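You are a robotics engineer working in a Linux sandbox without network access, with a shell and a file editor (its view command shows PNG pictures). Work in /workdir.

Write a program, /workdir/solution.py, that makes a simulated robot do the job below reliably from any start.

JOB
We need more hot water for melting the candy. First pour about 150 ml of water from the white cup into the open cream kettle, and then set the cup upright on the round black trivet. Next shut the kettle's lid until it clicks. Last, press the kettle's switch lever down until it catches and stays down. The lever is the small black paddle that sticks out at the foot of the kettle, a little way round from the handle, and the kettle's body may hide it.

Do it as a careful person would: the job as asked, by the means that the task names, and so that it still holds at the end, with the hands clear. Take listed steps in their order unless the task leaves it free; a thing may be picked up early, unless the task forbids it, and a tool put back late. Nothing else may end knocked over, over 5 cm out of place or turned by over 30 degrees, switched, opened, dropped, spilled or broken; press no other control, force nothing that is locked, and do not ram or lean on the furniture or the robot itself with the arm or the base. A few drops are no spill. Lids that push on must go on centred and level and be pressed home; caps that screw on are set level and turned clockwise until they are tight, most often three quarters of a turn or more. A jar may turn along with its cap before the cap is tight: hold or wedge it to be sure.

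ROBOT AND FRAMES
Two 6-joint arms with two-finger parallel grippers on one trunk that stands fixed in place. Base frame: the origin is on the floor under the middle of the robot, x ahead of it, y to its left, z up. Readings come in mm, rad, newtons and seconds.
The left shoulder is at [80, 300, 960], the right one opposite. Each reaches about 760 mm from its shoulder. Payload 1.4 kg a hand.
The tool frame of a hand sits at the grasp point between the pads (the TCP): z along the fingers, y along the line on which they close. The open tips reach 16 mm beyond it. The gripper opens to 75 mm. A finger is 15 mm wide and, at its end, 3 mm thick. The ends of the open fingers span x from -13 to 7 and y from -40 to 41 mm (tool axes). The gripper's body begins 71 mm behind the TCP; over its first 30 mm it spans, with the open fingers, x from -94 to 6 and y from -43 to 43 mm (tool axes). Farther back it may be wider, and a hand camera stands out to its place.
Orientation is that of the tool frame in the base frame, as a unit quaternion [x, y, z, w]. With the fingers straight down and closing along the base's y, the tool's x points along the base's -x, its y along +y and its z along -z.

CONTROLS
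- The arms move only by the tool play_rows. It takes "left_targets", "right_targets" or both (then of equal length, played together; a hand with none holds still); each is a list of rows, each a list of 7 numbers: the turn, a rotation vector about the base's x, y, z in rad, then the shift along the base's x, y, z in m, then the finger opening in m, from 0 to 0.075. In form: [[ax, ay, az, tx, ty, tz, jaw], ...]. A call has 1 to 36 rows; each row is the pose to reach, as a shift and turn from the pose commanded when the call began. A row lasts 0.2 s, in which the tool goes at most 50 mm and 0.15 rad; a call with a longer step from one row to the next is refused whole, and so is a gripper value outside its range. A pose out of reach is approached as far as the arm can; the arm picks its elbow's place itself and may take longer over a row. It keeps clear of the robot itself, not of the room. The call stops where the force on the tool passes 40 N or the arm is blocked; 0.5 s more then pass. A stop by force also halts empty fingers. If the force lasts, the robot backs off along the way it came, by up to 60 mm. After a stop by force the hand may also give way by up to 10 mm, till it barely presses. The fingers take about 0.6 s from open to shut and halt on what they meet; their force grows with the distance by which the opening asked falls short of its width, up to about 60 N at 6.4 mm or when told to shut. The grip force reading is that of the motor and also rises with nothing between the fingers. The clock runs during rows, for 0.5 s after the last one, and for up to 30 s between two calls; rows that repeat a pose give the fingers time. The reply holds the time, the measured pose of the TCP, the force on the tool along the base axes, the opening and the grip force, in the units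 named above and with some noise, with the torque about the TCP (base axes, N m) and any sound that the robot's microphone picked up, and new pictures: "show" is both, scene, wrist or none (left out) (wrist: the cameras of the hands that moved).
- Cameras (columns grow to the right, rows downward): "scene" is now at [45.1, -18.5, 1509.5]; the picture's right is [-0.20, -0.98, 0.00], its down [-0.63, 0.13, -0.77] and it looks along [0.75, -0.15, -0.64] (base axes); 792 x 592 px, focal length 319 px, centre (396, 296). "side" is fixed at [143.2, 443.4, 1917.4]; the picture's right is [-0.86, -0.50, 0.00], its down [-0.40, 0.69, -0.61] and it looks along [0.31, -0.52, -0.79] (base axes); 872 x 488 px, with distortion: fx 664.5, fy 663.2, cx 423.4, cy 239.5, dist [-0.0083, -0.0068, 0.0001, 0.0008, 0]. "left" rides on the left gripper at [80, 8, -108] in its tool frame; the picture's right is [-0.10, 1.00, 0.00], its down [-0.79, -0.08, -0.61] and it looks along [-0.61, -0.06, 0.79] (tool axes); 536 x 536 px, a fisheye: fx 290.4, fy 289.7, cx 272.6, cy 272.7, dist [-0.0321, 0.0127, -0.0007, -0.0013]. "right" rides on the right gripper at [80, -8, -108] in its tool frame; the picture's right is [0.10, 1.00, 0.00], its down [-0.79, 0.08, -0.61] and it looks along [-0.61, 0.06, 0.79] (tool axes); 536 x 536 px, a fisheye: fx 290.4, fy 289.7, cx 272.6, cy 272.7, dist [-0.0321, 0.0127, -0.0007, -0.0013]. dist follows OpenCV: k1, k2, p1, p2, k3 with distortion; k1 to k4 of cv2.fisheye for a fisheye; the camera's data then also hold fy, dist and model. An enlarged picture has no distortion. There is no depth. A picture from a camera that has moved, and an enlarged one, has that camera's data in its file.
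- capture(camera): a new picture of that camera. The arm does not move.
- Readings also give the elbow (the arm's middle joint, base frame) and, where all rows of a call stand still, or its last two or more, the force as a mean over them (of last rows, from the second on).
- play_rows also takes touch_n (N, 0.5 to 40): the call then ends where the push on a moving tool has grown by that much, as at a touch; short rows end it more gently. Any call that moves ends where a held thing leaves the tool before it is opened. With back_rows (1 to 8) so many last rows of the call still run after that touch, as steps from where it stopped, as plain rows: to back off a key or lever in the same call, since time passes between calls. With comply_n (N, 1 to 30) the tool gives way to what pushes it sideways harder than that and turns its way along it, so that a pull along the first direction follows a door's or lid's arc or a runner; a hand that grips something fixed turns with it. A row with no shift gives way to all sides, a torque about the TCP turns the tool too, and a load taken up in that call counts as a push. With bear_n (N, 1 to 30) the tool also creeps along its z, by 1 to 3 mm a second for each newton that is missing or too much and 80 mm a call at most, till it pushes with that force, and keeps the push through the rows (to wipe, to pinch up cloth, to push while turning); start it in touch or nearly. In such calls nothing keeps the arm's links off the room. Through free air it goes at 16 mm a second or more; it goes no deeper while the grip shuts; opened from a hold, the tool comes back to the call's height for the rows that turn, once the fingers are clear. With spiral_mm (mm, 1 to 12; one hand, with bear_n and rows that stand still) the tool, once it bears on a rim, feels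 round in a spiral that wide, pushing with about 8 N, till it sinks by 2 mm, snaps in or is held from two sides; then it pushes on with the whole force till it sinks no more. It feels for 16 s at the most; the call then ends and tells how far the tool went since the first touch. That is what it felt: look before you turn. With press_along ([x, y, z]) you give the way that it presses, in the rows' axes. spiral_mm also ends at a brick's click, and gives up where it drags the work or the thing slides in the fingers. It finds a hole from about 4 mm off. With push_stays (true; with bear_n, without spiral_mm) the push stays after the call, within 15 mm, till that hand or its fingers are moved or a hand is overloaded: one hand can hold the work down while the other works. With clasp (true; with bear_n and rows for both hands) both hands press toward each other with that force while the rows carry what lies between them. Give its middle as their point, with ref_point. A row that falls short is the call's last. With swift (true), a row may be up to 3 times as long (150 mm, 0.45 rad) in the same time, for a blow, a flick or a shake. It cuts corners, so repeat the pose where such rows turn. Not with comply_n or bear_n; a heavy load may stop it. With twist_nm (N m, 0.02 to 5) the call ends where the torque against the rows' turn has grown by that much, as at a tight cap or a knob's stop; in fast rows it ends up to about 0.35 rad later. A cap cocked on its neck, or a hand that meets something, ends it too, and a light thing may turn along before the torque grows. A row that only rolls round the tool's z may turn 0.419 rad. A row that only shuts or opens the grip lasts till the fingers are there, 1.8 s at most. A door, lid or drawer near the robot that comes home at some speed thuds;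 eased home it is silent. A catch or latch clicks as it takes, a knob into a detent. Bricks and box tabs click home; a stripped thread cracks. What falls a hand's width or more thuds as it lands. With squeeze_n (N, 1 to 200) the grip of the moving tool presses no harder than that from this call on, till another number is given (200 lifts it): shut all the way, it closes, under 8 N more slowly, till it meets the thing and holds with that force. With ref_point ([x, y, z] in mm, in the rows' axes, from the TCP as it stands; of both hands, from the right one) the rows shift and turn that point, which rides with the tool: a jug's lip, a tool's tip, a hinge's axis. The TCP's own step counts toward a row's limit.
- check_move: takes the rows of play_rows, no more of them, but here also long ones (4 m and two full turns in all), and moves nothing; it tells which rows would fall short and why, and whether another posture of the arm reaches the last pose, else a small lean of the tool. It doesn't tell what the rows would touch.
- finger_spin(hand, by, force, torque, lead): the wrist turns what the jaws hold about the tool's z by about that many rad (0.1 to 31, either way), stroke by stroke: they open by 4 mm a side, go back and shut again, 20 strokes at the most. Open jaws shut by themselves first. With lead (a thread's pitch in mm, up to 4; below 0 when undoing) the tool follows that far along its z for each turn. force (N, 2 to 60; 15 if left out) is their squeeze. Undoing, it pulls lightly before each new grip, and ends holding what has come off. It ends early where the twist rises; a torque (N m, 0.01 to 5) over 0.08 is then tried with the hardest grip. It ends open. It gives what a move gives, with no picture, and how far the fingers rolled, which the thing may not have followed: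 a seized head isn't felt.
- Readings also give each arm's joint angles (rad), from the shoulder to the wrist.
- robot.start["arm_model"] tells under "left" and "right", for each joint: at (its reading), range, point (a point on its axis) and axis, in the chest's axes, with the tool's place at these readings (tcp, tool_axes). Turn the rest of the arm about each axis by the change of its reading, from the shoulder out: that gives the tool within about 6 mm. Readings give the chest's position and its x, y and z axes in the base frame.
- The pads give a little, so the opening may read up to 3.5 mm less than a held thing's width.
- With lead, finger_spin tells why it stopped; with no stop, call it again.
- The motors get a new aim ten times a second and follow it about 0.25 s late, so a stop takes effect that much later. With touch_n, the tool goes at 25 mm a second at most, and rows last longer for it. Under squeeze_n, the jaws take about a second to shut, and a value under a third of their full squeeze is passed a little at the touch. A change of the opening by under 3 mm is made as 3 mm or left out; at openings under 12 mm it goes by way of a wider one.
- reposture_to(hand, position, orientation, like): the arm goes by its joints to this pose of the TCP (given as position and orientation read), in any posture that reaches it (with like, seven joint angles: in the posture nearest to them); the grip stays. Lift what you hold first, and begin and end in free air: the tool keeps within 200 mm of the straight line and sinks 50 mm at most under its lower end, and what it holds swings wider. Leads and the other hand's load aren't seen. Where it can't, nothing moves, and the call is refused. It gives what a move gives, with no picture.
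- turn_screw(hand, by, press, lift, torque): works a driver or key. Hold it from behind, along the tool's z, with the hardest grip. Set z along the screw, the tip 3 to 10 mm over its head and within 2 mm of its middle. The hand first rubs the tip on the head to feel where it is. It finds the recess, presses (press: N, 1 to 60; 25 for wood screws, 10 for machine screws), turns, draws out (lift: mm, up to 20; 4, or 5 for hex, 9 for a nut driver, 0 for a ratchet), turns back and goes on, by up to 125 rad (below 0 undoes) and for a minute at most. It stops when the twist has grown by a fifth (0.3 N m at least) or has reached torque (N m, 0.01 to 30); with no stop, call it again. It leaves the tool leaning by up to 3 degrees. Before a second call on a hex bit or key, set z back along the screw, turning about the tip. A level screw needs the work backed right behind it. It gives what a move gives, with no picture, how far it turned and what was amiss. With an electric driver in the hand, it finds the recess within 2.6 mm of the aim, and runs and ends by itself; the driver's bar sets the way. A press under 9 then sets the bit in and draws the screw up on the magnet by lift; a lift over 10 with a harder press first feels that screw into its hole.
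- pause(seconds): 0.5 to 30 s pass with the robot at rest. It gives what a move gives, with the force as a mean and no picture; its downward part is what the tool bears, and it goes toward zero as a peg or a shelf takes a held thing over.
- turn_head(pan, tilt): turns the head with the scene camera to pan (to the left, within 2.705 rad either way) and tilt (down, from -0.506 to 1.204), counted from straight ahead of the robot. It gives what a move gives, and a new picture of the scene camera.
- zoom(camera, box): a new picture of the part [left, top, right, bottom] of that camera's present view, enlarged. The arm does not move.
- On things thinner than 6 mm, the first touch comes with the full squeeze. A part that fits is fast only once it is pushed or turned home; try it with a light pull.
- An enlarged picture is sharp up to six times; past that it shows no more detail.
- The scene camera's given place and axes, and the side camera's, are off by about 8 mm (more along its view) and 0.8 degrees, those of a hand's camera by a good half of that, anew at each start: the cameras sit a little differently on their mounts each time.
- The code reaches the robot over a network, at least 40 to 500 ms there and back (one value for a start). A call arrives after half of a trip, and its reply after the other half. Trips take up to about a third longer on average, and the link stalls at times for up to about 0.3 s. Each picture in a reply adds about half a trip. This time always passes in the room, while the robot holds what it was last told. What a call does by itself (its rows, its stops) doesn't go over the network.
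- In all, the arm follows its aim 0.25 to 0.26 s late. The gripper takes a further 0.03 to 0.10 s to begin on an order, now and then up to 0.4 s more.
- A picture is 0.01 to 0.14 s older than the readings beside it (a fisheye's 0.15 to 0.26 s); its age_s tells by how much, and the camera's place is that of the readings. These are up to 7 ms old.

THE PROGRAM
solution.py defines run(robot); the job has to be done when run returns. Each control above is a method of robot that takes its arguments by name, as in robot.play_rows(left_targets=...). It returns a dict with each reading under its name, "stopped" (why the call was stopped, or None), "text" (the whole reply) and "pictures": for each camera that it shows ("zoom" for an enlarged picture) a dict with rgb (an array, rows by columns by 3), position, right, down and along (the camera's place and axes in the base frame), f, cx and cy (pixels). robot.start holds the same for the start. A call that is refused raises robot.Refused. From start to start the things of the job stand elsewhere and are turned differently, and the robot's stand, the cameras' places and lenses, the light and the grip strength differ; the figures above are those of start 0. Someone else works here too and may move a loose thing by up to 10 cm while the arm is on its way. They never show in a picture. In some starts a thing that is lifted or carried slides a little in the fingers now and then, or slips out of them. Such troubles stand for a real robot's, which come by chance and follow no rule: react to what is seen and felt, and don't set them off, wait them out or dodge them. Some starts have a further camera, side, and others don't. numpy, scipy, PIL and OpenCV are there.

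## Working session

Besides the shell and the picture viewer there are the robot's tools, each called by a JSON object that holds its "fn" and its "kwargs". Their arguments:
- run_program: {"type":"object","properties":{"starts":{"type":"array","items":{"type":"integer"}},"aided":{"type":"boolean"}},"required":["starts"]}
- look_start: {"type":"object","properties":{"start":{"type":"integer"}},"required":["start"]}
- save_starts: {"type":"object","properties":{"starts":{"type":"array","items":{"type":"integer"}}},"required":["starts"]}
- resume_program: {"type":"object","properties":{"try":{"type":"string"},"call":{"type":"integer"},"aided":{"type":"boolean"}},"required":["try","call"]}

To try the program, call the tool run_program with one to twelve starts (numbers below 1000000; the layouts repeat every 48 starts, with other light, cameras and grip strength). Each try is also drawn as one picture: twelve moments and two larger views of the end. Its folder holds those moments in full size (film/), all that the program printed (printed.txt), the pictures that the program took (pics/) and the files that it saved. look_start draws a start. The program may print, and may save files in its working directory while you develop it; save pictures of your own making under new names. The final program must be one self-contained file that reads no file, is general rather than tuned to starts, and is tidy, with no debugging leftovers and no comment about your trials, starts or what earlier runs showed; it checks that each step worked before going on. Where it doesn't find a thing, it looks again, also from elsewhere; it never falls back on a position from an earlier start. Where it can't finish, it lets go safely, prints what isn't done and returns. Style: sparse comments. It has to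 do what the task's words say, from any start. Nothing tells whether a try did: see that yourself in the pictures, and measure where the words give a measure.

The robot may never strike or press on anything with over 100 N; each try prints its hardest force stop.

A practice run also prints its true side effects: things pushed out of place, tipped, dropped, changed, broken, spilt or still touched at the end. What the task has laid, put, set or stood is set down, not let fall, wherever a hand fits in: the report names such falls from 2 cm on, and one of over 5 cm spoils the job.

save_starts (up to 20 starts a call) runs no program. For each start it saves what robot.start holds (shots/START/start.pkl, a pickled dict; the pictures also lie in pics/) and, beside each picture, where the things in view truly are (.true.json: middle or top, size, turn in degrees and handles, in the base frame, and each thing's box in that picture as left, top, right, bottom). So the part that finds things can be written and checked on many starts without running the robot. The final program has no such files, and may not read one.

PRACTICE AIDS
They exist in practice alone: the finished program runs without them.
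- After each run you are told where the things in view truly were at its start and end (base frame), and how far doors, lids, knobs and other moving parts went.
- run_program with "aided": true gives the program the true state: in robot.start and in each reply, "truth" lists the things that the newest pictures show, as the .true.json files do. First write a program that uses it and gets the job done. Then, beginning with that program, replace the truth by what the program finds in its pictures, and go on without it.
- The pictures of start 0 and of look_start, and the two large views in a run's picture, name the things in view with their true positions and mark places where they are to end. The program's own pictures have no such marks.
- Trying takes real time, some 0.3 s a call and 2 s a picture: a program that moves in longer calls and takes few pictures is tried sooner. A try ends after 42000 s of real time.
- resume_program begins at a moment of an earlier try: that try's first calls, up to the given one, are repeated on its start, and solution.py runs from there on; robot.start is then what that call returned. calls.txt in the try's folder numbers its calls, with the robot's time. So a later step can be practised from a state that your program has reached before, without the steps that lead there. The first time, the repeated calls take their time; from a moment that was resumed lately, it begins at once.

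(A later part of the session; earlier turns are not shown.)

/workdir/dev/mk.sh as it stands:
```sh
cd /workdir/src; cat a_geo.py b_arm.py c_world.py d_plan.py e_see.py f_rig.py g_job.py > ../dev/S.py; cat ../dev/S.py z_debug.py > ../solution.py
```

{"fn": "run_program", "kwargs": {"starts": [5195,4162,729,4936,5594,2528,2299,3717,1294,4549,4196,7917]}}

```text
start 5195: the program ran to its end; ended at 257 s after 88 calls; force stops 0; side effects: none; picture: runs/042_start5195/film.png
truly, at the start (base frame, mm): white cup middle [418.0, -78.0, 958.0], turned 91.0 degrees; kettle middle [600.0, 30.0, 1024.0], turned 110.0 degrees; trivet middle [615.0, -278.0, 919.0], turned 1.0 degrees; kettle lid middle [592.0, 50.0, 1182.0], turned to 81.8 degrees (shut 0.0, open 82.0); kettle switch middle [682.0, 85.0, 948.0], turned to 0.0 degrees (shut 0.0, open 14.0); oven temperature dial middle [365.0, 303.0, 816.0], turned to -0.0 degrees (shut 0.0, open 260.0); hob four zone key middle [472.0, 343.0, 916.0], slid to -0.0 (shut 0.0, open 2.0); hob three zone key middle [472.0, 383.0, 916.0], slid to -0.0 (shut 0.0, open 2.0); hob two zone key middle [472.0, 423.0, 916.0], slid to -0.0 (shut 0.0, open 2.0); hob one zone key middle [472.0, 463.0, 916.0], slid to -0.0 (shut 0.0, open 2.0); hob plus key middle [472.0, 523.0, 916.0], slid to -0.0 (shut 0.0, open 2.0); hob minus key middle [472.0, 563.0, 916.0], slid to -0.0 (shut 0.0, open 2.0); hob power key middle [472.0, 603.0, 916.0], slid to -0.0 (shut 0.0, open 2.0); oven mode dial middle [365.0, 643.0, 816.0], turned to 0.0 degrees (shut 0.0, open 270.0); oven door middle [394.0, 473.0, 530.0], turned to -0.0 degrees (shut 0.0, open 88.0); kettle base middle [611.0, 0.0, 921.0], turned -71.0 degrees
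truly, at the end (base frame, mm): white cup middle [622.0, -281.0, 976.0], turned 64.0 degrees; kettle middle [600.0, 29.0, 1024.0], turned 110.0 degrees; trivet middle [615.0, -278.0, 919.0], turned 1.0 degrees; kettle lid middle [609.0, 3.0, 1125.0], turned to -0.0 degrees (shut 0.0, open 82.0); kettle switch middle [682.0, 84.0, 939.0], turned to 14.0 degrees (shut 0.0, open 14.0); hob one zone key middle [472.0, 463.0, 916.0], slid to -0.0 (shut 0.0, open 2.0); hob two zone key middle [472.0, 423.0, 916.0], slid to -0.0 (shut 0.0, open 2.0); hob plus key middle [472.0, 523.0, 916.0], slid to -0.0 (shut 0.0, open 2.0); hob three zone key middle [472.0, 383.0, 916.0], slid to -0.0 (shut 0.0, open 2.0); hob minus key middle [472.0, 563.0, 916.0], slid to -0.0 (shut 0.0, open 2.0); hob four zone key middle [472.0, 343.0, 916.0], slid to -0.0 (shut 0.0, open 2.0); hob power key middle [472.0, 603.0, 916.0], slid to -0.0 (shut 0.0, open 2.0); oven temperature dial middle [365.0, 303.0, 816.0], turned to -0.0 degrees (shut 0.0, open 260.0); oven mode dial middle [365.0, 643.0, 816.0], turned to 0.0 degrees (shut 0.0, open 270.0)
truly, parts that move: kettle lid turns from 0 (shut) to 82 (open) degrees: 81.8 at the start, -0 to 81.8 on the way, -0 at the end; kettle switch turns from 0 (shut) to 14 (open) degrees: 0 at the start, 0 to 14 on the way, 14 at the end; oven temperature dial turns from 0 (shut) to 260 (open) degrees: -0 at the start, -0 to -0 on the way, -0 at the end; hob four zone key slides from 0 (shut) to 2 (open) mm: -0 at the start, -0 to -0 on the way, -0 at the end; hob three zone key slides from 0 (shut) to 2 (open) mm: -0 at the start, -0 to -0 on the way, -0 at the end; hob two zone key slides from 0 (shut) to 2 (open) mm: -0 at the start, -0 to -0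 on the way, -0 at the end; hob one zone key slides from 0 (shut) to 2 (open) mm: -0 at the start, -0 to -0 on the way, -0 at the end; hob plus key slides from 0 (shut) to 2 (open) mm: -0 at the start, -0 to -0 on the way, -0 at the end
Poured about 147 ml.
Done.
r35 192ml o10.5 o10.3/200ml o10.1/53ml err13@55 r:click18N l:click10N lit t257

start 4162: the program ran to its end; ended at 233 s after 83 calls; force stops 0; side effects: none; picture: runs/042_start4162/film.png
truly, at the start (base frame, mm): white cup middle [375.0, -120.0, 958.0], turned -84.0 degrees; kettle middle [550.0, 80.0, 1024.0], turned 110.0 degrees; trivet middle [578.0, -325.0, 919.0], turned -160.0 degrees; kettle lid middle [542.0, 100.0, 1182.0], turned to 82.0 degrees (shut 0.0, open 82.0); kettle switch middle [633.0, 135.0, 948.0], turned to 0.0 degrees (shut 0.0, open 14.0); hob four zone key middle [422.0, 393.0, 916.0], slid to -0.0 (shut 0.0, open 2.0); hob three zone key middle [422.0, 433.0, 916.0], slid to -0.0 (shut 0.0, open 2.0); oven temperature dial middle [315.0, 353.0, 816.0], turned to 0.0 degrees (shut 0.0, open 260.0); hob two zone key middle [422.0, 473.0, 916.0], slid to -0.0 (shut 0.0, open 2.0); hob one zone key middle [422.0, 513.0, 916.0], slid to -0.0 (shut 0.0, open 2.0); hob plus key middle [422.0, 573.0, 916.0], slid to -0.0 (shut 0.0, open 2.0); hob minus key middle [422.0, 613.0, 916.0], slid to -0.0 (shut 0.0, open 2.0); kettle base middle [561.0, 50.0, 921.0], turned -71.0 degrees; hob power key middle [422.0, 653.0, 916.0], slid to -0.0 (shut 0.0, open 2.0); oven mode dial middle [315.0, 693.0, 816.0], turned to -0.0 degrees (shut 0.0, open 270.0)
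truly, at the end (base frame, mm): white cup middle [581.0, -329.0, 976.0], turned -137.0 degrees; kettle middle [550.0, 80.0, 1024.0], turned 109.0 degrees; trivet middle [578.0, -325.0, 919.0], turned -160.0 degrees; kettle lid middle [559.0, 53.0, 1125.0], turned to -0.0 degrees (shut 0.0, open 82.0); kettle switch middle [632.0, 134.0, 939.0], turned to 14.0 degrees (shut 0.0, open 14.0); hob two zone key middle [422.0, 473.0, 916.0], slid to -0.0 (shut 0.0, open 2.0); hob one zone key middle [422.0, 513.0, 916.0], slid to -0.0 (shut 0.0, open 2.0); hob three zone key middle [422.0, 433.0, 916.0], slid to -0.0 (shut 0.0, open 2.0); hob four zone key middle [422.0, 393.0, 916.0], slid to -0.0 (shut 0.0, open 2.0); hob plus key middle [422.0, 573.0, 916.0], slid to -0.0 (shut 0.0, open 2.0); oven temperature dial middle [315.0, 353.0, 816.0], turned to 0.0 degrees (shut 0.0, open 260.0)
truly, parts that move: kettle lid turns from 0 (shut) to 82 (open) degrees: 82 at the start, -0 to 82 on the way, -0 at the end; kettle switch turns from 0 (shut) to 14 (open) degrees: 0 at the start, 0 to 14 on the way, 14 at the end; hob four zone key slides from 0 (shut) to 2 (open) mm: -0 at the start, -0 to -0 on the way, -0 at the end; hob three zone key slides from 0 (shut) to 2 (open) mm: -0 at the start, -0 to -0 on the way, -0 at the end; oven temperature dial turns from 0 (shut) to 260 (open) degrees: 0 at the start, 0 to 0 on the way, 0 at the end; hob two zone key slides from 0 (shut) to 2 (open) mm: -0 at the start, -0 to -0 on the way, -0 at the end; hob one zone key slides from 0 (shut) to 2 (open) mm: -0 at the start, -0 to -0 on the way, -0 at the end; hob plus key slides from 0 (shut) to 2 (open) mm: -0 at the start, -0 to -0 on the way, -0 at the end
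Poured about 165 ml.
Done.
r35 184ml low:cup_from=0.69 o7.7 o6.7/197ml o5.5/32ml l:click15N l:click6N lit t232

start 729: the program ran to its end; ended at 273 s after 85 calls; force stops 0; side effects: none; picture: runs/042_start729/film.png
truly, at the start (base frame, mm): white cup middle [379.0, -131.0, 958.0], turned -79.0 degrees; kettle middle [550.0, 80.0, 1024.0], turned 110.0 degrees; trivet middle [550.0, -307.0, 919.0], turned 80.0 degrees; kettle lid middle [542.0, 100.0, 1182.0], turned to 82.0 degrees (shut 0.0, open 82.0); kettle switch middle [633.0, 135.0, 948.0], turned to 0.0 degrees (shut 0.0, open 14.0); hob four zone key middle [422.0, 393.0, 916.0], slid to -0.0 (shut 0.0, open 2.0); hob three zone key middle [422.0, 433.0, 916.0], slid to -0.0 (shut 0.0, open 2.0); oven temperature dial middle [315.0, 353.0, 816.0], turned to -0.0 degrees (shut 0.0, open 260.0); hob two zone key middle [422.0, 473.0, 916.0], slid to -0.0 (shut 0.0, open 2.0); hob one zone key middle [422.0, 513.0, 916.0], slid to -0.0 (shut 0.0, open 2.0); hob plus key middle [422.0, 573.0, 916.0], slid to -0.0 (shut 0.0, open 2.0); hob minus key middle [422.0, 613.0, 916.0], slid to -0.0 (shut 0.0, open 2.0); kettle base middle [561.0, 50.0, 921.0], turned -71.0 degrees; hob power key middle [422.0, 653.0, 916.0], slid to -0.0 (shut 0.0, open 2.0); oven mode dial middle [315.0, 693.0, 816.0], turned to -0.0 degrees (shut 0.0, open 270.0)
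truly, at the end (base frame, mm): white cup middle [562.0, -309.0, 976.0], turned -120.0 degrees; kettle middle [550.0, 80.0, 1024.0], turned 110.0 degrees; trivet middle [550.0, -307.0, 919.0], turned 80.0 degrees; kettle lid middle [559.0, 53.0, 1125.0], turned to -0.0 degrees (shut 0.0, open 82.0); kettle switch middle [632.0, 134.0, 939.0], turned to 14.0 degrees (shut 0.0, open 14.0); hob two zone key middle [422.0, 473.0, 916.0], slid to -0.0 (shut 0.0, open 2.0); hob one zone key middle [422.0, 513.0, 916.0], slid to -0.0 (shut 0.0, open 2.0); hob three zone key middle [422.0, 433.0, 916.0], slid to -0.0 (shut 0.0, open 2.0); hob four zone key middle [422.0, 393.0, 916.0], slid to -0.0 (shut 0.0, open 2.0); hob plus key middle [422.0, 573.0, 916.0], slid to -0.0 (shut 0.0, open 2.0); hob minus key middle [422.0, 613.0, 916.0], slid to -0.0 (shut 0.0, open 2.0); oven temperature dial middle [315.0, 353.0, 816.0], turned to -0.0 degrees (shut 0.0, open 260.0); oven mode dial middle [315.0, 693.0, 816.0], turned to -0.0 degrees (shut 0.0, open 270.0)
truly, parts that move: kettle lid turns from 0 (shut) to 82 (open) degrees: 82 at the start, -0 to 82 on the way, -0 at the end; kettle switch turns from 0 (shut) to 14 (open) degrees: 0 at the start, 0 to 14 on the way, 14 at the end; hob four zone key slides from 0 (shut) to 2 (open) mm: -0 at the start, -0 to -0 on the way, -0 at the end; hob three zone key slides from 0 (shut) to 2 (open) mm: -0 at the start, -0 to -0 on the way, -0 at the end; oven temperature dial turns from 0 (shut) to 260 (open) degrees: -0 at the start, -0 to -0 on the way, -0 at the end; hob two zone key slides from 0 (shut) to 2 (open) mm: -0 at the start, -0 to -0 on the way, -0 at the end; hob one zone key slides from 0 (shut) to 2 (open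) mm: -0 at the start, -0 to -0 on the way, -0 at the end; hob plus key slides from 0 (shut) to 2 (open) mm: -0 at the start, -0 to -0 on the way, -0 at the end
Poured about 145 ml.
Done.
r35 194ml o8.5 o7.8/201ml o6.8/56ml l:click18N l:click6N lit t272

start 4936: the program ran to its end; ended at 239 s after 84 calls; force stops 0; side effects: none; picture: runs/042_start4936/film.png
truly, at the start (base frame, mm): white cup middle [370.0, -127.0, 958.0], turned 156.0 degrees; kettle middle [550.0, 80.0, 1024.0], turned 110.0 degrees; trivet middle [497.0, -338.0, 919.0], turned 131.0 degrees; kettle lid middle [542.0, 100.0, 1182.0], turned to 82.0 degrees (shut 0.0, open 82.0); kettle switch middle [633.0, 135.0, 948.0], turned to 0.0 degrees (shut 0.0, open 14.0); hob four zone key middle [422.0, 393.0, 916.0], slid to -0.0 (shut 0.0, open 2.0); hob three zone key middle [422.0, 433.0, 916.0], slid to -0.0 (shut 0.0, open 2.0); oven temperature dial middle [315.0, 353.0, 816.0], turned to -0.0 degrees (shut 0.0, open 260.0); hob two zone key middle [422.0, 473.0, 916.0], slid to -0.0 (shut 0.0, open 2.0); hob one zone key middle [422.0, 513.0, 916.0], slid to -0.0 (shut 0.0, open 2.0); hob plus key middle [422.0, 573.0, 916.0], slid to -0.0 (shut 0.0, open 2.0); hob minus key middle [422.0, 613.0, 916.0], slid to -0.0 (shut 0.0, open 2.0); kettle base middle [561.0, 50.0, 921.0], turned -71.0 degrees; hob power key middle [422.0, 653.0, 916.0], slid to -0.0 (shut 0.0, open 2.0); oven mode dial middle [315.0, 693.0, 816.0], turned to 0.0 degrees (shut 0.0, open 270.0)
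truly, at the end (base frame, mm): white cup middle [503.0, -339.0, 976.0], turned 121.0 degrees; kettle middle [550.0, 80.0, 1024.0], turned 110.0 degrees; trivet middle [497.0, -338.0, 919.0], turned 131.0 degrees; kettle lid middle [559.0, 53.0, 1125.0], turned to -0.0 degrees (shut 0.0, open 82.0); kettle switch middle [632.0, 134.0, 939.0], turned to 14.0 degrees (shut 0.0, open 14.0); hob two zone key middle [422.0, 473.0, 916.0], slid to -0.0 (shut 0.0, open 2.0); hob three zone key middle [422.0, 433.0, 916.0], slid to -0.0 (shut 0.0, open 2.0); hob one zone key middle [422.0, 513.0, 916.0], slid to -0.0 (shut 0.0, open 2.0); hob four zone key middle [422.0, 393.0, 916.0], slid to -0.0 (shut 0.0, open 2.0); hob plus key middle [422.0, 573.0, 916.0], slid to -0.0 (shut 0.0, open 2.0); oven temperature dial middle [315.0, 353.0, 816.0], turned to -0.0 degrees (shut 0.0, open 260.0)
truly, parts that move: kettle lid turns from 0 (shut) to 82 (open) degrees: 82 at the start, -0 to 82 on the way, -0 at the end; kettle switch turns from 0 (shut) to 14 (open) degrees: 0 at the start, 0 to 14 on the way, 14 at the end; hob four zone key slides from 0 (shut) to 2 (open) mm: -0 at the start, -0 to -0 on the way, -0 at the end; hob three zone key slides from 0 (shut) to 2 (open) mm: -0 at the start, -0 to -0 on the way, -0 at the end; oven temperature dial turns from 0 (shut) to 260 (open) degrees: -0 at the start, -0 to -0 on the way, -0 at the end; hob two zone key slides from 0 (shut) to 2 (open) mm: -0 at the start, -0 to -0 on the way, -0 at the end; hob one zone key slides from 0 (shut) to 2 (open) mm: -0 at the start, -0 to -0 on the way, -0 at the end; hob plus key slides from 0 (shut) to 2 (open) mm: -0 at the start, -0 to -0 on the way, -0 at the end
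Poured about 145 ml.
Done.
r35 193ml o7.9 o7.9/205ml o7.8/60ml l:click12N l:click10N lit t239

start 5594: the program ran to its end; ended at 279 s after 87 calls; force stops 0; side effects: none; picture: runs/042_start5594/film.png
truly, at the start (base frame, mm): white cup middle [479.0, -89.0, 958.0], turned -94.0 degrees; kettle middle [550.0, 130.0, 1024.0], turned 110.0 degrees; trivet middle [429.0, -276.0, 919.0], turned -159.0 degrees; kettle lid middle [542.0, 150.0, 1182.0], turned to 82.0 degrees (shut 0.0, open 82.0); kettle switch middle [633.0, 185.0, 948.0], turned to 0.0 degrees (shut 0.0, open 14.0); hob four zone key middle [422.0, 443.0, 916.0], slid to -0.0 (shut 0.0, open 2.0); oven temperature dial middle [315.0, 403.0, 816.0], turned to -0.0 degrees (shut 0.0, open 260.0); hob three zone key middle [422.0, 483.0, 916.0], slid to -0.0 (shut 0.0, open 2.0); hob two zone key middle [422.0, 523.0, 916.0], slid to -0.0 (shut 0.0, open 2.0); hob one zone key middle [422.0, 563.0, 916.0], slid to -0.0 (shut 0.0, open 2.0); kettle base middle [561.0, 100.0, 921.0], turned -71.0 degrees; hob plus key middle [422.0, 623.0, 916.0], slid to -0.0 (shut 0.0, open 2.0); hob minus key middle [422.0, 663.0, 916.0], slid to -0.0 (shut 0.0, open 2.0); hob power key middle [422.0, 703.0, 916.0], slid to -0.0 (shut 0.0, open 2.0)
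truly, at the end (base frame, mm): white cup middle [441.0, -277.0, 976.0], turned -128.0 degrees; kettle middle [550.0, 130.0, 1024.0], turned 110.0 degrees; trivet middle [429.0, -276.0, 919.0], turned -159.0 degrees; kettle lid middle [559.0, 103.0, 1125.0], turned to -0.0 degrees (shut 0.0, open 82.0); kettle switch middle [632.0, 184.0, 939.0], turned to 14.0 degrees (shut 0.0, open 14.0); hob three zone key middle [422.0, 483.0, 916.0], slid to -0.0 (shut 0.0, open 2.0); hob four zone key middle [422.0, 443.0, 916.0], slid to -0.0 (shut 0.0, open 2.0); hob two zone key middle [422.0, 523.0, 916.0], slid to -0.0 (shut 0.0, open 2.0); hob one zone key middle [422.0, 563.0, 916.0], slid to -0.0 (shut 0.0, open 2.0); oven temperature dial middle [315.0, 403.0, 816.0], turned to -0.0 degrees (shut 0.0, open 260.0)
truly, parts that move: kettle lid turns from 0 (shut) to 82 (open) degrees: 82 at the start, -0 to 82 on the way, -0 at the end; kettle switch turns from 0 (shut) to 14 (open) degrees: 0 at the start, 0 to 14 on the way, 14 at the end; hob four zone key slides from 0 (shut) to 2 (open) mm: -0 at the start, -0 to -0 on the way, -0 at the end; oven temperature dial turns from 0 (shut) to 260 (open) degrees: -0 at the start, -0 to -0 on the way, -0 at the end; hob three zone key slides from 0 (shut) to 2 (open) mm: -0 at the start, -0 to -0 on the way, -0 at the end; hob two zone key slides from 0 (shut) to 2 (open) mm: -0 at the start, -0 to -0 on the way, -0 at the end; hob one zone key slides from 0 (shut) to 2 (open) mm: -0 at the start, -0 to -0 on the way, -0 at the end; hob plus key slides from 0 (shut) to 2 (open) mm: -0 at the start, -0 to -0 on the way, -0 at the end
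Poured about 148 ml.
Done.
r35 193ml o7.9 o7.6/201ml o7.6/53ml l:click15N l:click6N lit t278

start 2528: the program ran to its end; ended at 305 s after 92 calls; force stops 0; side effects: none; picture: runs/042_start2528/film.png
truly, at the start (base frame, mm): white cup middle [584.0, -101.0, 958.0], turned -19.0 degrees; kettle middle [600.0, 130.0, 1024.0], turned 110.0 degrees; trivet middle [584.0, -307.0, 919.0], turned -67.0 degrees; kettle lid middle [592.0, 150.0, 1182.0], turned to 82.0 degrees (shut 0.0, open 82.0); kettle switch middle [683.0, 185.0, 948.0], turned to 0.0 degrees (shut 0.0, open 14.0); oven temperature dial middle [365.0, 403.0, 816.0], turned to -0.0 degrees (shut 0.0, open 260.0); hob four zone key middle [472.0, 443.0, 916.0], slid to -0.0 (shut 0.0, open 2.0); hob three zone key middle [472.0, 483.0, 916.0], slid to -0.0 (shut 0.0, open 2.0); hob two zone key middle [472.0, 523.0, 916.0], slid to -0.0 (shut 0.0, open 2.0); hob one zone key middle [472.0, 563.0, 916.0], slid to -0.0 (shut 0.0, open 2.0); kettle base middle [611.0, 100.0, 921.0], turned -71.0 degrees; hob plus key middle [472.0, 623.0, 916.0], slid to -0.0 (shut 0.0, open 2.0)
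truly, at the end (base frame, mm): white cup middle [587.0, -308.0, 976.0], turned -51.0 degrees; kettle middle [600.0, 130.0, 1024.0], turned 110.0 degrees; trivet middle [584.0, -307.0, 919.0], turned -67.0 degrees; kettle lid middle [609.0, 103.0, 1125.0], turned to -0.0 degrees (shut 0.0, open 82.0); kettle switch middle [682.0, 184.0, 939.0], turned to 14.0 degrees (shut 0.0, open 14.0); hob three zone key middle [472.0, 483.0, 916.0], slid to -0.0 (shut 0.0, open 2.0); hob four zone key middle [472.0, 443.0, 916.0], slid to -0.0 (shut 0.0, open 2.0); hob two zone key middle [472.0, 523.0, 916.0], slid to -0.0 (shut 0.0, open 2.0); hob one zone key middle [472.0, 563.0, 916.0], slid to -0.0 (shut 0.0, open 2.0); oven temperature dial middle [365.0, 403.0, 816.0], turned to -0.0 degrees (shut 0.0, open 260.0)
truly, parts that move: kettle lid turns from 0 (shut) to 82 (open) degrees: 82 at the start, -0 to 82 on the way, -0 at the end; kettle switch turns from 0 (shut) to 14 (open) degrees: 0 at the start, 0 to 14 on the way, 14 at the end; oven temperature dial turns from 0 (shut) to 260 (open) degrees: -0 at the start, -0 to -0 on the way, -0 at the end; hob four zone key slides from 0 (shut) to 2 (open) mm: -0 at the start, -0 to -0 on the way, -0 at the end; hob three zone key slides from 0 (shut) to 2 (open) mm: -0 at the start, -0 to -0 on the way, -0 at the end; hob two zone key slides from 0 (shut) to 2 (open) mm: -0 at the start, -0 to -0 on the way, -0 at the end; hob one zone key slides from 0 (shut) to 2 (open) mm: -0 at the start, -0 to -0 on the way, -0 at the end; hob plus key slides from 0 (shut) to 2 (open) mm: -0 at the start, -0 to -0 on the way, -0 at the end
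Poured about 153 ml.
Done.
r25 194ml o12.0 o6.4/201ml o6.4/48ml l:click21N l:click10N lit t304

start 2299: the program ran to its end; ended at 321 s after 112 calls; force stops 0; side effects: none; picture: runs/042_start2299/film.png
truly, at the start (base frame, mm): white cup middle [455.0, -7.0, 958.0], turned 136.0 degrees; kettle middle [550.0, 230.0, 1024.0], turned 110.0 degrees; trivet middle [543.0, -190.0, 919.0], turned 5.0 degrees; kettle lid middle [542.0, 250.0, 1182.0], turned to 82.0 degrees (shut 0.0, open 82.0); kettle switch middle [633.0, 285.0, 948.0], turned to 0.0 degrees (shut 0.0, open 14.0); hob four zone key middle [422.0, 543.0, 916.0], slid to -0.0 (shut 0.0, open 2.0); kettle base middle [561.0, 200.0, 921.0], turned -71.0 degrees; oven temperature dial middle [315.0, 503.0, 816.0], turned to 0.0 degrees (shut 0.0, open 260.0); hob three zone key middle [422.0, 583.0, 916.0], slid to -0.0 (shut 0.0, open 2.0); hob two zone key middle [422.0, 623.0, 916.0], slid to -0.0 (shut 0.0, open 2.0); hob one zone key middle [422.0, 663.0, 916.0], slid to -0.0 (shut 0.0, open 2.0)
truly, at the end (base frame, mm): white cup middle [550.0, -191.0, 976.0], turned 106.0 degrees; kettle middle [550.0, 230.0, 1024.0], turned 109.0 degrees; trivet middle [543.0, -190.0, 919.0], turned 5.0 degrees; kettle lid middle [559.0, 203.0, 1125.0], turned to -0.0 degrees (shut 0.0, open 82.0); kettle switch middle [632.0, 284.0, 939.0], turned to 14.0 degrees (shut 0.0, open 14.0); hob four zone key middle [422.0, 543.0, 916.0], slid to -0.0 (shut 0.0, open 2.0); hob three zone key middle [422.0, 583.0, 916.0], slid to -0.0 (shut 0.0, open 2.0); oven temperature dial middle [315.0, 503.0, 816.0], turned to 0.0 degrees (shut 0.0, open 260.0); hob two zone key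 middle [422.0, 623.0, 916.0], slid to -0.0 (shut 0.0, open 2.0); hob one zone key middle [422.0, 663.0, 916.0], slid to -0.0 (shut 0.0, open 2.0); hob minus key middle [422.0, 763.0, 916.0], slid to -0.0 (shut 0.0, open 2.0)
truly, parts that move: kettle lid turns from 0 (shut) to 82 (open) degrees: 82 at the start, -0 to 82 on the way, -0 at the end; kettle switch turns from 0 (shut) to 14 (open) degrees: 0 at the start, 0 to 14 on the way, 14 at the end; hob four zone key slides from 0 (shut) to 2 (open) mm: -0 at the start, -0 to -0 on the way, -0 at the end; oven temperature dial turns from 0 (shut) to 260 (open) degrees: 0 at the start, 0 to 0 on the way, 0 at the end; hob three zone key slides from 0 (shut) to 2 (open) mm: -0 at the start, -0 to -0 on the way, -0 at the end; hob two zone key slides from 0 (shut) to 2 (open) mm: -0 at the start, -0 to -0 on the way, -0 at the end; hob one zone key slides from 0 (shut) to 2 (open) mm: -0 at the start, -0 to -0 on the way, -0 at the end; hob plus key slides from 0 (shut) to 2 (open) mm: -0 at the start, -0 to -0 on the way, -0 at the end
Poured about 152 ml.
Done.
l35 193ml o9.0 o9.0/202ml low:find_kettle=0.66 o9.0/50ml r35 44ml o9.2 l:click21N l:click10N lit t321

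start 3717: the program ran to its end; ended at 242 s after 83 calls; force stops 0; side effects: none; picture: runs/042_start3717/film.png
truly, at the start (base frame, mm): white cup middle [450.0, -156.0, 958.0], turned -162.0 degrees; kettle middle [550.0, 80.0, 1024.0], turned 110.0 degrees; trivet middle [469.0, -333.0, 919.0], turned -175.0 degrees; kettle lid middle [542.0, 100.0, 1182.0], turned to 82.0 degrees (shut 0.0, open 82.0); kettle switch middle [633.0, 135.0, 948.0], turned to 0.0 degrees (shut 0.0, open 14.0); hob four zone key middle [422.0, 393.0, 916.0], slid to -0.0 (shut 0.0, open 2.0); hob three zone key middle [422.0, 433.0, 916.0], slid to -0.0 (shut 0.0, open 2.0); oven temperature dial middle [315.0, 353.0, 816.0], turned to -0.0 degrees (shut 0.0, open 260.0); hob two zone key middle [422.0, 473.0, 916.0], slid to -0.0 (shut 0.0, open 2.0); hob one zone key middle [422.0, 513.0, 916.0], slid to -0.0 (shut 0.0, open 2.0); hob plus key middle [422.0, 573.0, 916.0], slid to -0.0 (shut 0.0, open 2.0); hob minus key middle [422.0, 613.0, 916.0], slid to -0.0 (shut 0.0, open 2.0); kettle base middle [561.0, 50.0, 921.0], turned -71.0 degrees; hob power key middle [422.0, 653.0, 916.0], slid to -0.0 (shut 0.0, open 2.0); oven mode dial middle [315.0, 693.0, 816.0], turned to -0.0 degrees (shut 0.0, open 270.0)
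truly, at the end (base frame, mm): white cup middle [477.0, -335.0, 976.0], turned 171.0 degrees; kettle middle [550.0, 80.0, 1024.0], turned 110.0 degrees; trivet middle [469.0, -333.0, 919.0], turned -175.0 degrees; kettle lid middle [559.0, 53.0, 1125.0], turned to -0.0 degrees (shut 0.0, open 82.0); kettle switch middle [632.0, 134.0, 939.0], turned to 14.0 degrees (shut 0.0, open 14.0); hob two zone key middle [422.0, 473.0, 916.0], slid to -0.0 (shut 0.0, open 2.0); hob three zone key middle [422.0, 433.0, 916.0], slid to -0.0 (shut 0.0, open 2.0); hob one zone key middle [422.0, 513.0, 916.0], slid to -0.0 (shut 0.0, open 2.0); hob four zone key middle [422.0, 393.0, 916.0], slid to -0.0 (shut 0.0, open 2.0); hob plus key middle [422.0, 573.0, 916.0], slid to -0.0 (shut 0.0, open 2.0); hob minus key middle [422.0, 613.0, 916.0], slid to -0.0 (shut 0.0, open 2.0); oven temperature dial middle [315.0, 353.0, 816.0], turned to -0.0 degrees (shut 0.0, open 260.0)
truly, parts that move: kettle lid turns from 0 (shut) to 82 (open) degrees: 82 at the start, -0 to 82 on the way, -0 at the end; kettle switch turns from 0 (shut) to 14 (open) degrees: 0 at the start, 0 to 14 on the way, 14 at the end; hob four zone key slides from 0 (shut) to 2 (open) mm: -0 at the start, -0 to -0 on the way, -0 at the end; hob three zone key slides from 0 (shut) to 2 (open) mm: -0 at the start, -0 to -0 on the way, -0 at the end; oven temperature dial turns from 0 (shut) to 260 (open) degrees: -0 at the start, -0 to -0 on the way, -0 at the end; hob two zone key slides from 0 (shut) to 2 (open) mm: -0 at the start, -0 to -0 on the way, -0 at the end; hob one zone key slides from 0 (shut) to 2 (open) mm: -0 at the start, -0 to -0 on the way, -0 at the end; hob plus key slides from 0 (shut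) to 2 (open) mm: -0 at the start, -0 to -0 on the way, -0 at the end
Poured about 157 ml.
Done.
r35 194ml o8.9 o8.9/201ml o8.9/45ml l:click15N l:click6N lit t241

start 1294: the program ran to its end; ended at 261 s after 84 calls; force stops 0; side effects: none; picture: runs/042_start1294/film.png
truly, at the start (base frame, mm): white cup middle [375.0, -114.0, 958.0], turned -177.0 degrees; kettle middle [550.0, 80.0, 1024.0], turned 110.0 degrees; trivet middle [545.0, -353.0, 919.0], turned 179.0 degrees; kettle lid middle [542.0, 100.0, 1182.0], turned to 82.0 degrees (shut 0.0, open 82.0); kettle switch middle [633.0, 135.0, 948.0], turned to 0.0 degrees (shut 0.0, open 14.0); hob four zone key middle [422.0, 393.0, 916.0], slid to -0.0 (shut 0.0, open 2.0); hob three zone key middle [422.0, 433.0, 916.0], slid to -0.0 (shut 0.0, open 2.0); oven temperature dial middle [315.0, 353.0, 816.0], turned to -0.0 degrees (shut 0.0, open 260.0); hob two zone key middle [422.0, 473.0, 916.0], slid to -0.0 (shut 0.0, open 2.0); hob one zone key middle [422.0, 513.0, 916.0], slid to -0.0 (shut 0.0, open 2.0); hob plus key middle [422.0, 573.0, 916.0], slid to -0.0 (shut 0.0, open 2.0); hob minus key middle [422.0, 613.0, 916.0], slid to -0.0 (shut 0.0, open 2.0); kettle base middle [561.0, 50.0, 921.0], turned -71.0 degrees; hob power key middle [422.0, 653.0, 916.0], slid to -0.0 (shut 0.0, open 2.0); oven mode dial middle [315.0, 693.0, 816.0], turned to -0.0 degrees (shut 0.0, open 270.0)
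truly, at the end (base frame, mm): white cup middle [555.0, -357.0, 976.0], turned 133.0 degrees; kettle middle [550.0, 80.0, 1024.0], turned 110.0 degrees; trivet middle [545.0, -353.0, 919.0], turned 179.0 degrees; kettle lid middle [559.0, 53.0, 1125.0], turned to -0.0 degrees (shut 0.0, open 82.0); kettle switch middle [632.0, 134.0, 939.0], turned to 14.0 degrees (shut 0.0, open 14.0); hob two zone key middle [422.0, 473.0, 916.0], slid to -0.0 (shut 0.0, open 2.0); hob one zone key middle [422.0, 513.0, 916.0], slid to -0.0 (shut 0.0, open 2.0); hob three zone key middle [422.0, 433.0, 916.0], slid to -0.0 (shut 0.0, open 2.0); hob four zone key middle [422.0, 393.0, 916.0], slid to -0.0 (shut 0.0, open 2.0); oven temperature dial middle [315.0, 353.0, 816.0], turned to -0.0 degrees (shut 0.0, open 260.0)
truly, parts that move: kettle lid turns from 0 (shut) to 82 (open) degrees: 82 at the start, -0 to 82 on the way, -0 at the end; kettle switch turns from 0 (shut) to 14 (open) degrees: 0 at the start, 0 to 14 on the way, 14 at the end; hob four zone key slides from 0 (shut) to 2 (open) mm: -0 at the start, -0 to -0 on the way, -0 at the end; hob three zone key slides from 0 (shut) to 2 (open) mm: -0 at the start, -0 to -0 on the way, -0 at the end; oven temperature dial turns from 0 (shut) to 260 (open) degrees: -0 at the start, -0 to -0 on the way, -0 at the end; hob two zone key slides from 0 (shut) to 2 (open) mm: -0 at the start, -0 to -0 on the way, -0 at the end; hob one zone key slides from 0 (shut) to 2 (open) mm: -0 at the start, -0 to -0 on the way, -0 at the end; hob plus key slides from 0 (shut) to 2 (open) mm: -0 at the start, -0 to -0 on the way, -0 at the end
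Poured about 147 ml.
Done.
r35 187ml o8.9 o8.9/198ml o8.5/50ml l:click15N l:click6N lit t260

start 4549: the program ran to its end; ended at 257 s after 85 calls; force stops 0; side effects: none; picture: runs/042_start4549/film.png
truly, at the start (base frame, mm): white cup middle [424.0, -88.0, 958.0], turned -178.0 degrees; kettle middle [550.0, 130.0, 1024.0], turned 110.0 degrees; trivet middle [553.0, -288.0, 919.0], turned 130.0 degrees; kettle lid middle [542.0, 150.0, 1182.0], turned to 82.0 degrees (shut 0.0, open 82.0); kettle switch middle [633.0, 185.0, 948.0], turned to 0.0 degrees (shut 0.0, open 14.0); hob four zone key middle [422.0, 443.0, 916.0], slid to -0.0 (shut 0.0, open 2.0); oven temperature dial middle [315.0, 403.0, 816.0], turned to -0.0 degrees (shut 0.0, open 260.0); hob three zone key middle [422.0, 483.0, 916.0], slid to -0.0 (shut 0.0, open 2.0); hob two zone key middle [422.0, 523.0, 916.0], slid to -0.0 (shut 0.0, open 2.0); hob one zone key middle [422.0, 563.0, 916.0], slid to -0.0 (shut 0.0, open 2.0); kettle base middle [561.0, 100.0, 921.0], turned -71.0 degrees; hob plus key middle [422.0, 623.0, 916.0], slid to -0.0 (shut 0.0, open 2.0); hob minus key middle [422.0, 663.0, 916.0], slid to -0.0 (shut 0.0, open 2.0); hob power key middle [422.0, 703.0, 916.0], slid to -0.0 (shut 0.0, open 2.0)
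truly, at the end (base frame, mm): white cup middle [570.0, -292.0, 976.0], turned 142.0 degrees; kettle middle [550.0, 130.0, 1024.0], turned 110.0 degrees; trivet middle [553.0, -288.0, 919.0], turned 130.0 degrees; kettle lid middle [559.0, 103.0, 1125.0], turned to -0.0 degrees (shut 0.0, open 82.0); kettle switch middle [632.0, 184.0, 939.0], turned to 14.0 degrees (shut 0.0, open 14.0); hob three zone key middle [422.0, 483.0, 916.0], slid to -0.0 (shut 0.0, open 2.0); hob two zone key middle [422.0, 523.0, 916.0], slid to -0.0 (shut 0.0, open 2.0); hob four zone key middle [422.0, 443.0, 916.0], slid to -0.0 (shut 0.0, open 2.0); hob one zone key middle [422.0, 563.0, 916.0], slid to -0.0 (shut 0.0, open 2.0); hob plus key middle [422.0, 623.0, 916.0], slid to -0.0 (shut 0.0, open 2.0); oven temperature dial middle [315.0, 403.0, 816.0], turned to -0.0 degrees (shut 0.0, open 260.0); hob minus key middle [422.0, 663.0, 916.0], slid to -0.0 (shut 0.0, open 2.0)
truly, parts that move: kettle lid turns from 0 (shut) to 82 (open) degrees: 82 at the start, -0 to 82 on the way, -0 at the end; kettle switch turns from 0 (shut) to 14 (open) degrees: 0 at the start, 0 to 14 on the way, 14 at the end; hob four zone key slides from 0 (shut) to 2 (open) mm: -0 at the start, -0 to -0 on the way, -0 at the end; oven temperature dial turns from 0 (shut) to 260 (open) degrees: -0 at the start, -0 to -0 on the way, -0 at the end; hob three zone key slides from 0 (shut) to 2 (open) mm: -0 at the start, -0 to -0 on the way, -0 at the end; hob two zone key slides from 0 (shut) to 2 (open) mm: -0 at the start, -0 to -0 on the way, -0 at the end; hob one zone key slides from 0 (shut) to 2 (open) mm: -0 at the start, -0 to -0 on the way, -0 at the end; hob plus key slides from 0 (shut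) to 2 (open) mm: -0 at the start, -0 to -0 on the way, -0 at the end
Poured about 151 ml.
Done.
r35 191ml o9.2 o9.2/199ml o9.0/47ml err14@38 l:click15N l:click10N lit t256

start 4196: the program ran to its end; ended at 285 s after 87 calls; force stops 0; side effects: none; picture: runs/042_start4196/film.png
truly, at the start (base frame, mm): white cup middle [403.0, -148.0, 958.0], turned -98.0 degrees; kettle middle [550.0, 80.0, 1024.0], turned 110.0 degrees; trivet middle [448.0, -308.0, 919.0], turned -1.0 degrees; kettle lid middle [542.0, 100.0, 1182.0], turned to 82.0 degrees (shut 0.0, open 82.0); kettle switch middle [633.0, 135.0, 948.0], turned to 0.0 degrees (shut 0.0, open 14.0); hob four zone key middle [422.0, 393.0, 916.0], slid to -0.0 (shut 0.0, open 2.0); hob three zone key middle [422.0, 433.0, 916.0], slid to -0.0 (shut 0.0, open 2.0); oven temperature dial middle [315.0, 353.0, 816.0], turned to -0.0 degrees (shut 0.0, open 260.0); hob two zone key middle [422.0, 473.0, 916.0], slid to -0.0 (shut 0.0, open 2.0); hob one zone key middle [422.0, 513.0, 916.0], slid to -0.0 (shut 0.0, open 2.0); hob plus key middle [422.0, 573.0, 916.0], slid to -0.0 (shut 0.0, open 2.0); hob minus key middle [422.0, 613.0, 916.0], slid to -0.0 (shut 0.0, open 2.0); kettle base middle [561.0, 50.0, 921.0], turned -71.0 degrees; hob power key middle [422.0, 653.0, 916.0], slid to -0.0 (shut 0.0, open 2.0); oven mode dial middle [315.0, 693.0, 816.0], turned to -0.0 degrees (shut 0.0, open 270.0)
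truly, at the end (base frame, mm): white cup middle [455.0, -310.0, 976.0], turned -137.0 degrees; kettle middle [550.0, 80.0, 1024.0], turned 110.0 degrees; trivet middle [448.0, -308.0, 919.0], turned -1.0 degrees; kettle lid middle [559.0, 53.0, 1125.0], turned to -0.0 degrees (shut 0.0, open 82.0); kettle switch middle [632.0, 134.0, 939.0], turned to 14.0 degrees (shut 0.0, open 14.0); hob two zone key middle [422.0, 473.0, 916.0], slid to -0.0 (shut 0.0, open 2.0); hob one zone key middle [422.0, 513.0, 916.0], slid to -0.0 (shut 0.0, open 2.0); hob three zone key middle [422.0, 433.0, 916.0], slid to -0.0 (shut 0.0, open 2.0); hob plus key middle [422.0, 573.0, 916.0], slid to -0.0 (shut 0.0, open 2.0); hob four zone key middle [422.0, 393.0, 916.0], slid to -0.0 (shut 0.0, open 2.0); hob minus key middle [422.0, 613.0, 916.0], slid to -0.0 (shut 0.0, open 2.0); hob power key middle [422.0, 653.0, 916.0], slid to -0.0 (shut 0.0, open 2.0); oven temperature dial middle [315.0, 353.0, 816.0], turned to -0.0 degrees (shut 0.0, open 260.0); oven mode dial middle [315.0, 693.0, 816.0], turned to -0.0 degrees (shut 0.0, open 270.0)
truly, parts that move: kettle lid turns from 0 (shut) to 82 (open) degrees: 82 at the start, -0 to 82 on the way, -0 at the end; kettle switch turns from 0 (shut) to 14 (open) degrees: 0 at the start, 0 to 14 on the way, 14 at the end; hob four zone key slides from 0 (shut) to 2 (open) mm: -0 at the start, -0 to -0 on the way, -0 at the end; hob three zone key slides from 0 (shut) to 2 (open) mm: -0 at the start, -0 to -0 on the way, -0 at the end; oven temperature dial turns from 0 (shut) to 260 (open) degrees: -0 at the start, -0 to -0 on the way, -0 at the end; hob two zone key slides from 0 (shut) to 2 (open) mm: -0 at the start, -0 to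 -0 on the way, -0 at the end; hob one zone key slides from 0 (shut) to 2 (open) mm: -0 at the start, -0 to -0 on the way, -0 at the end; hob plus key slides from 0 (shut) to 2 (open) mm: -0 at the start, -0 to -0 on the way, -0 at the end
Poured about 147 ml.
Done.
r35 194ml o8.1 o7.3/201ml o6.5/54ml l:click15N l:click6N lit t285

start 7917: the program ran to its end; ended at 257 s after 89 calls; force stops 0; side effects: none; picture: runs/042_start7917/film.png
truly, at the start (base frame, mm): white cup middle [426.0, -54.0, 958.0], turned -4.0 degrees; kettle middle [600.0, 130.0, 1024.0], turned 110.0 degrees; trivet middle [553.0, -330.0, 921.0], turned 73.0 degrees; kettle lid middle [592.0, 150.0, 1182.0], turned to 82.0 degrees (shut 0.0, open 82.0); kettle switch middle [683.0, 185.0, 948.0], turned to 0.0 degrees (shut 0.0, open 14.0); oven temperature dial middle [365.0, 403.0, 816.0], turned to -0.0 degrees (shut 0.0, open 260.0); hob four zone key middle [472.0, 443.0, 916.0], slid to -0.0 (shut 0.0, open 2.0); hob three zone key middle [472.0, 483.0, 916.0], slid to -0.0 (shut 0.0, open 2.0); hob two zone key middle [472.0, 523.0, 916.0], slid to -0.0 (shut 0.0, open 2.0); hob one zone key middle [472.0, 563.0, 916.0], slid to -0.0 (shut 0.0, open 2.0); kettle base middle [611.0, 100.0, 921.0], turned -71.0 degrees; hob plus key middle [472.0, 623.0, 916.0], slid to -0.0 (shut 0.0, open 2.0); hob minus key middle [472.0, 663.0, 916.0], slid to -0.0 (shut 0.0, open 2.0)
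truly, at the end (base frame, mm): white cup middle [562.0, -331.0, 977.0], turned -45.0 degrees; kettle middle [600.0, 130.0, 1024.0], turned 110.0 degrees; trivet middle [553.0, -330.0, 921.0], turned 73.0 degrees; kettle lid middle [609.0, 103.0, 1125.0], turned to -0.0 degrees (shut 0.0, open 82.0); kettle switch middle [682.0, 184.0, 939.0], turned to 14.0 degrees (shut 0.0, open 14.0); hob three zone key middle [472.0, 483.0, 916.0], slid to -0.0 (shut 0.0, open 2.0); hob four zone key middle [472.0, 443.0, 916.0], slid to -0.0 (shut 0.0, open 2.0); hob two zone key middle [472.0, 523.0, 916.0], slid to -0.0 (shut 0.0, open 2.0); hob one zone key middle [472.0, 563.0, 916.0], slid to -0.0 (shut 0.0, open 2.0); oven temperature dial middle [365.0, 403.0, 816.0], turned to -0.0 degrees (shut 0.0, open 260.0); hob plus key middle [472.0, 623.0, 916.0], slid to -0.0 (shut 0.0, open 2.0); oven mode dial middle [365.0, 743.0, 816.0], turned to 0.0 degrees (shut 0.0, open 270.0)
truly, parts that move: kettle lid turns from 0 (shut) to 82 (open) degrees: 82 at the start, -0 to 82 on the way, -0 at the end; kettle switch turns from 0 (shut) to 14 (open) degrees: 0 at the start, 0 to 14 on the way, 14 at the end; oven temperature dial turns from 0 (shut) to 260 (open) degrees: -0 at the start, -0 to -0 on the way, -0 at the end; hob four zone key slides from 0 (shut) to 2 (open) mm: -0 at the start, -0 to -0 on the way, -0 at the end; hob three zone key slides from 0 (shut) to 2 (open) mm: -0 at the start, -0 to -0 on the way, -0 at the end; hob two zone key slides from 0 (shut) to 2 (open) mm: -0 at the start, -0 to -0 on the way, -0 at the end; hob one zone key slides from 0 (shut) to 2 (open) mm: -0 at the start, -0 to -0 on the way, -0 at the end; hob plus key slides from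 0 (shut) to 2 (open) mm: -0 at the start, -0 to -0 on the way, -0 at the end
Poured about 145 ml.
Done.
r35 187ml o8.8 o8.8/196ml o8.7/51ml l:click18N l:click6N lit t256
```

```bash
cd /workdir && sh dev/mk.sh && cp dev/S.py solution.py && wc -l solution.py && python3 -c "import ast;ast.parse(open('solution.py').read())" && grep -nE "open\(|imwrite|pickle|truth|\.save\(|debug|DEBUG" solution.py; python3 -m pyflakes solution.py 2>&1 | head; md5sum solution.py
```

```text
1292 solution.py
python3.13: No module named pyflakes
84a17c243bd7eb76baf3a3af3ca569a5  solution.py
```

```bash
cd /workdir && grep -n "#" solution.py | head -80; grep -n "print(" solution.py
```

```text
20:# ---------------------------------------------------------------- geometry
57:# ---------------------------------------------------------------- arms
66:STIFFNESS = np.array([80, 80, 80, 10, 10, 10]) * 1000.0  # N mm / rad
67:FRICTION = np.array([3.5, 12, 7.5, 7, 5, 4.5]) / 1000  # rad by which a joint trails
139:        self.trail = []  # the way by which it has entered a tight place
215:# ---------------------------------------------------------------- shapes
221:KNOB = np.array([-74.5, 0, 12])  # its root, from the hinge
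334:# ---------------------------------------------------------------- planning
459:        if self.cramped:  # the finger's very end leaves the hand a little more room
605:# ---------------------------------------------------------------- seeing
607:DARK, LIGHT, PINK, CREAM = (1, 0, 0), (-1, 0, 0), (0, -0.6, 0.55), (0, 0.4, 0.5)  # what lies inside an edge
608:GLARE = 1.01  # the white cup looks this much larger than it is
623:        light = (rgb + 2 * excess(rgb - 247)).mean(-1)  # edges next to pure white are faint
767:        # From a hand's low viewpoint the far lining is as bright as the rim.
792:# Arcs by which things are spotted: radius, height, angles from the side facing the camera, kind.
821:# ---------------------------------------------------------------- the robot
881:# ---------------------------------------------------------------- the job
883:WANTED = 150.0  # ml
886:SHALLOW_GRIP = 4.5  # the deeper the fingers sit on the cup's curved wall, the wider they stand
887:PIVOT = 5.0  # degrees by which the cup tips forward in the pinch for each mm that the grip narrows
895:        self.water = self.full = None  # ml in the cup now, and before the pouring
896:        self.tried = []  # hands with their holds or pressing fingers, so that a new attempt may differ
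898:    # ---- finding things
935:            # The kettle stands on the counter, which tells how far the camera is off along its view.
991:    # ---- moving
1055:        if not plan.cramped:  # else the camera is too near the handle to judge
1072:    # ---- the cup
1182:    # ---- the steps
1191:        lag = 1.5  # the last of the water needs some more tilt
1194:                print(f"Poured about {self.full - self.water:.0f} ml.")
1281:                print(f"Setback: {trouble}")
1292:    print("Not done: " + ", ".join(undone) + "." if undone else "Done.")
```

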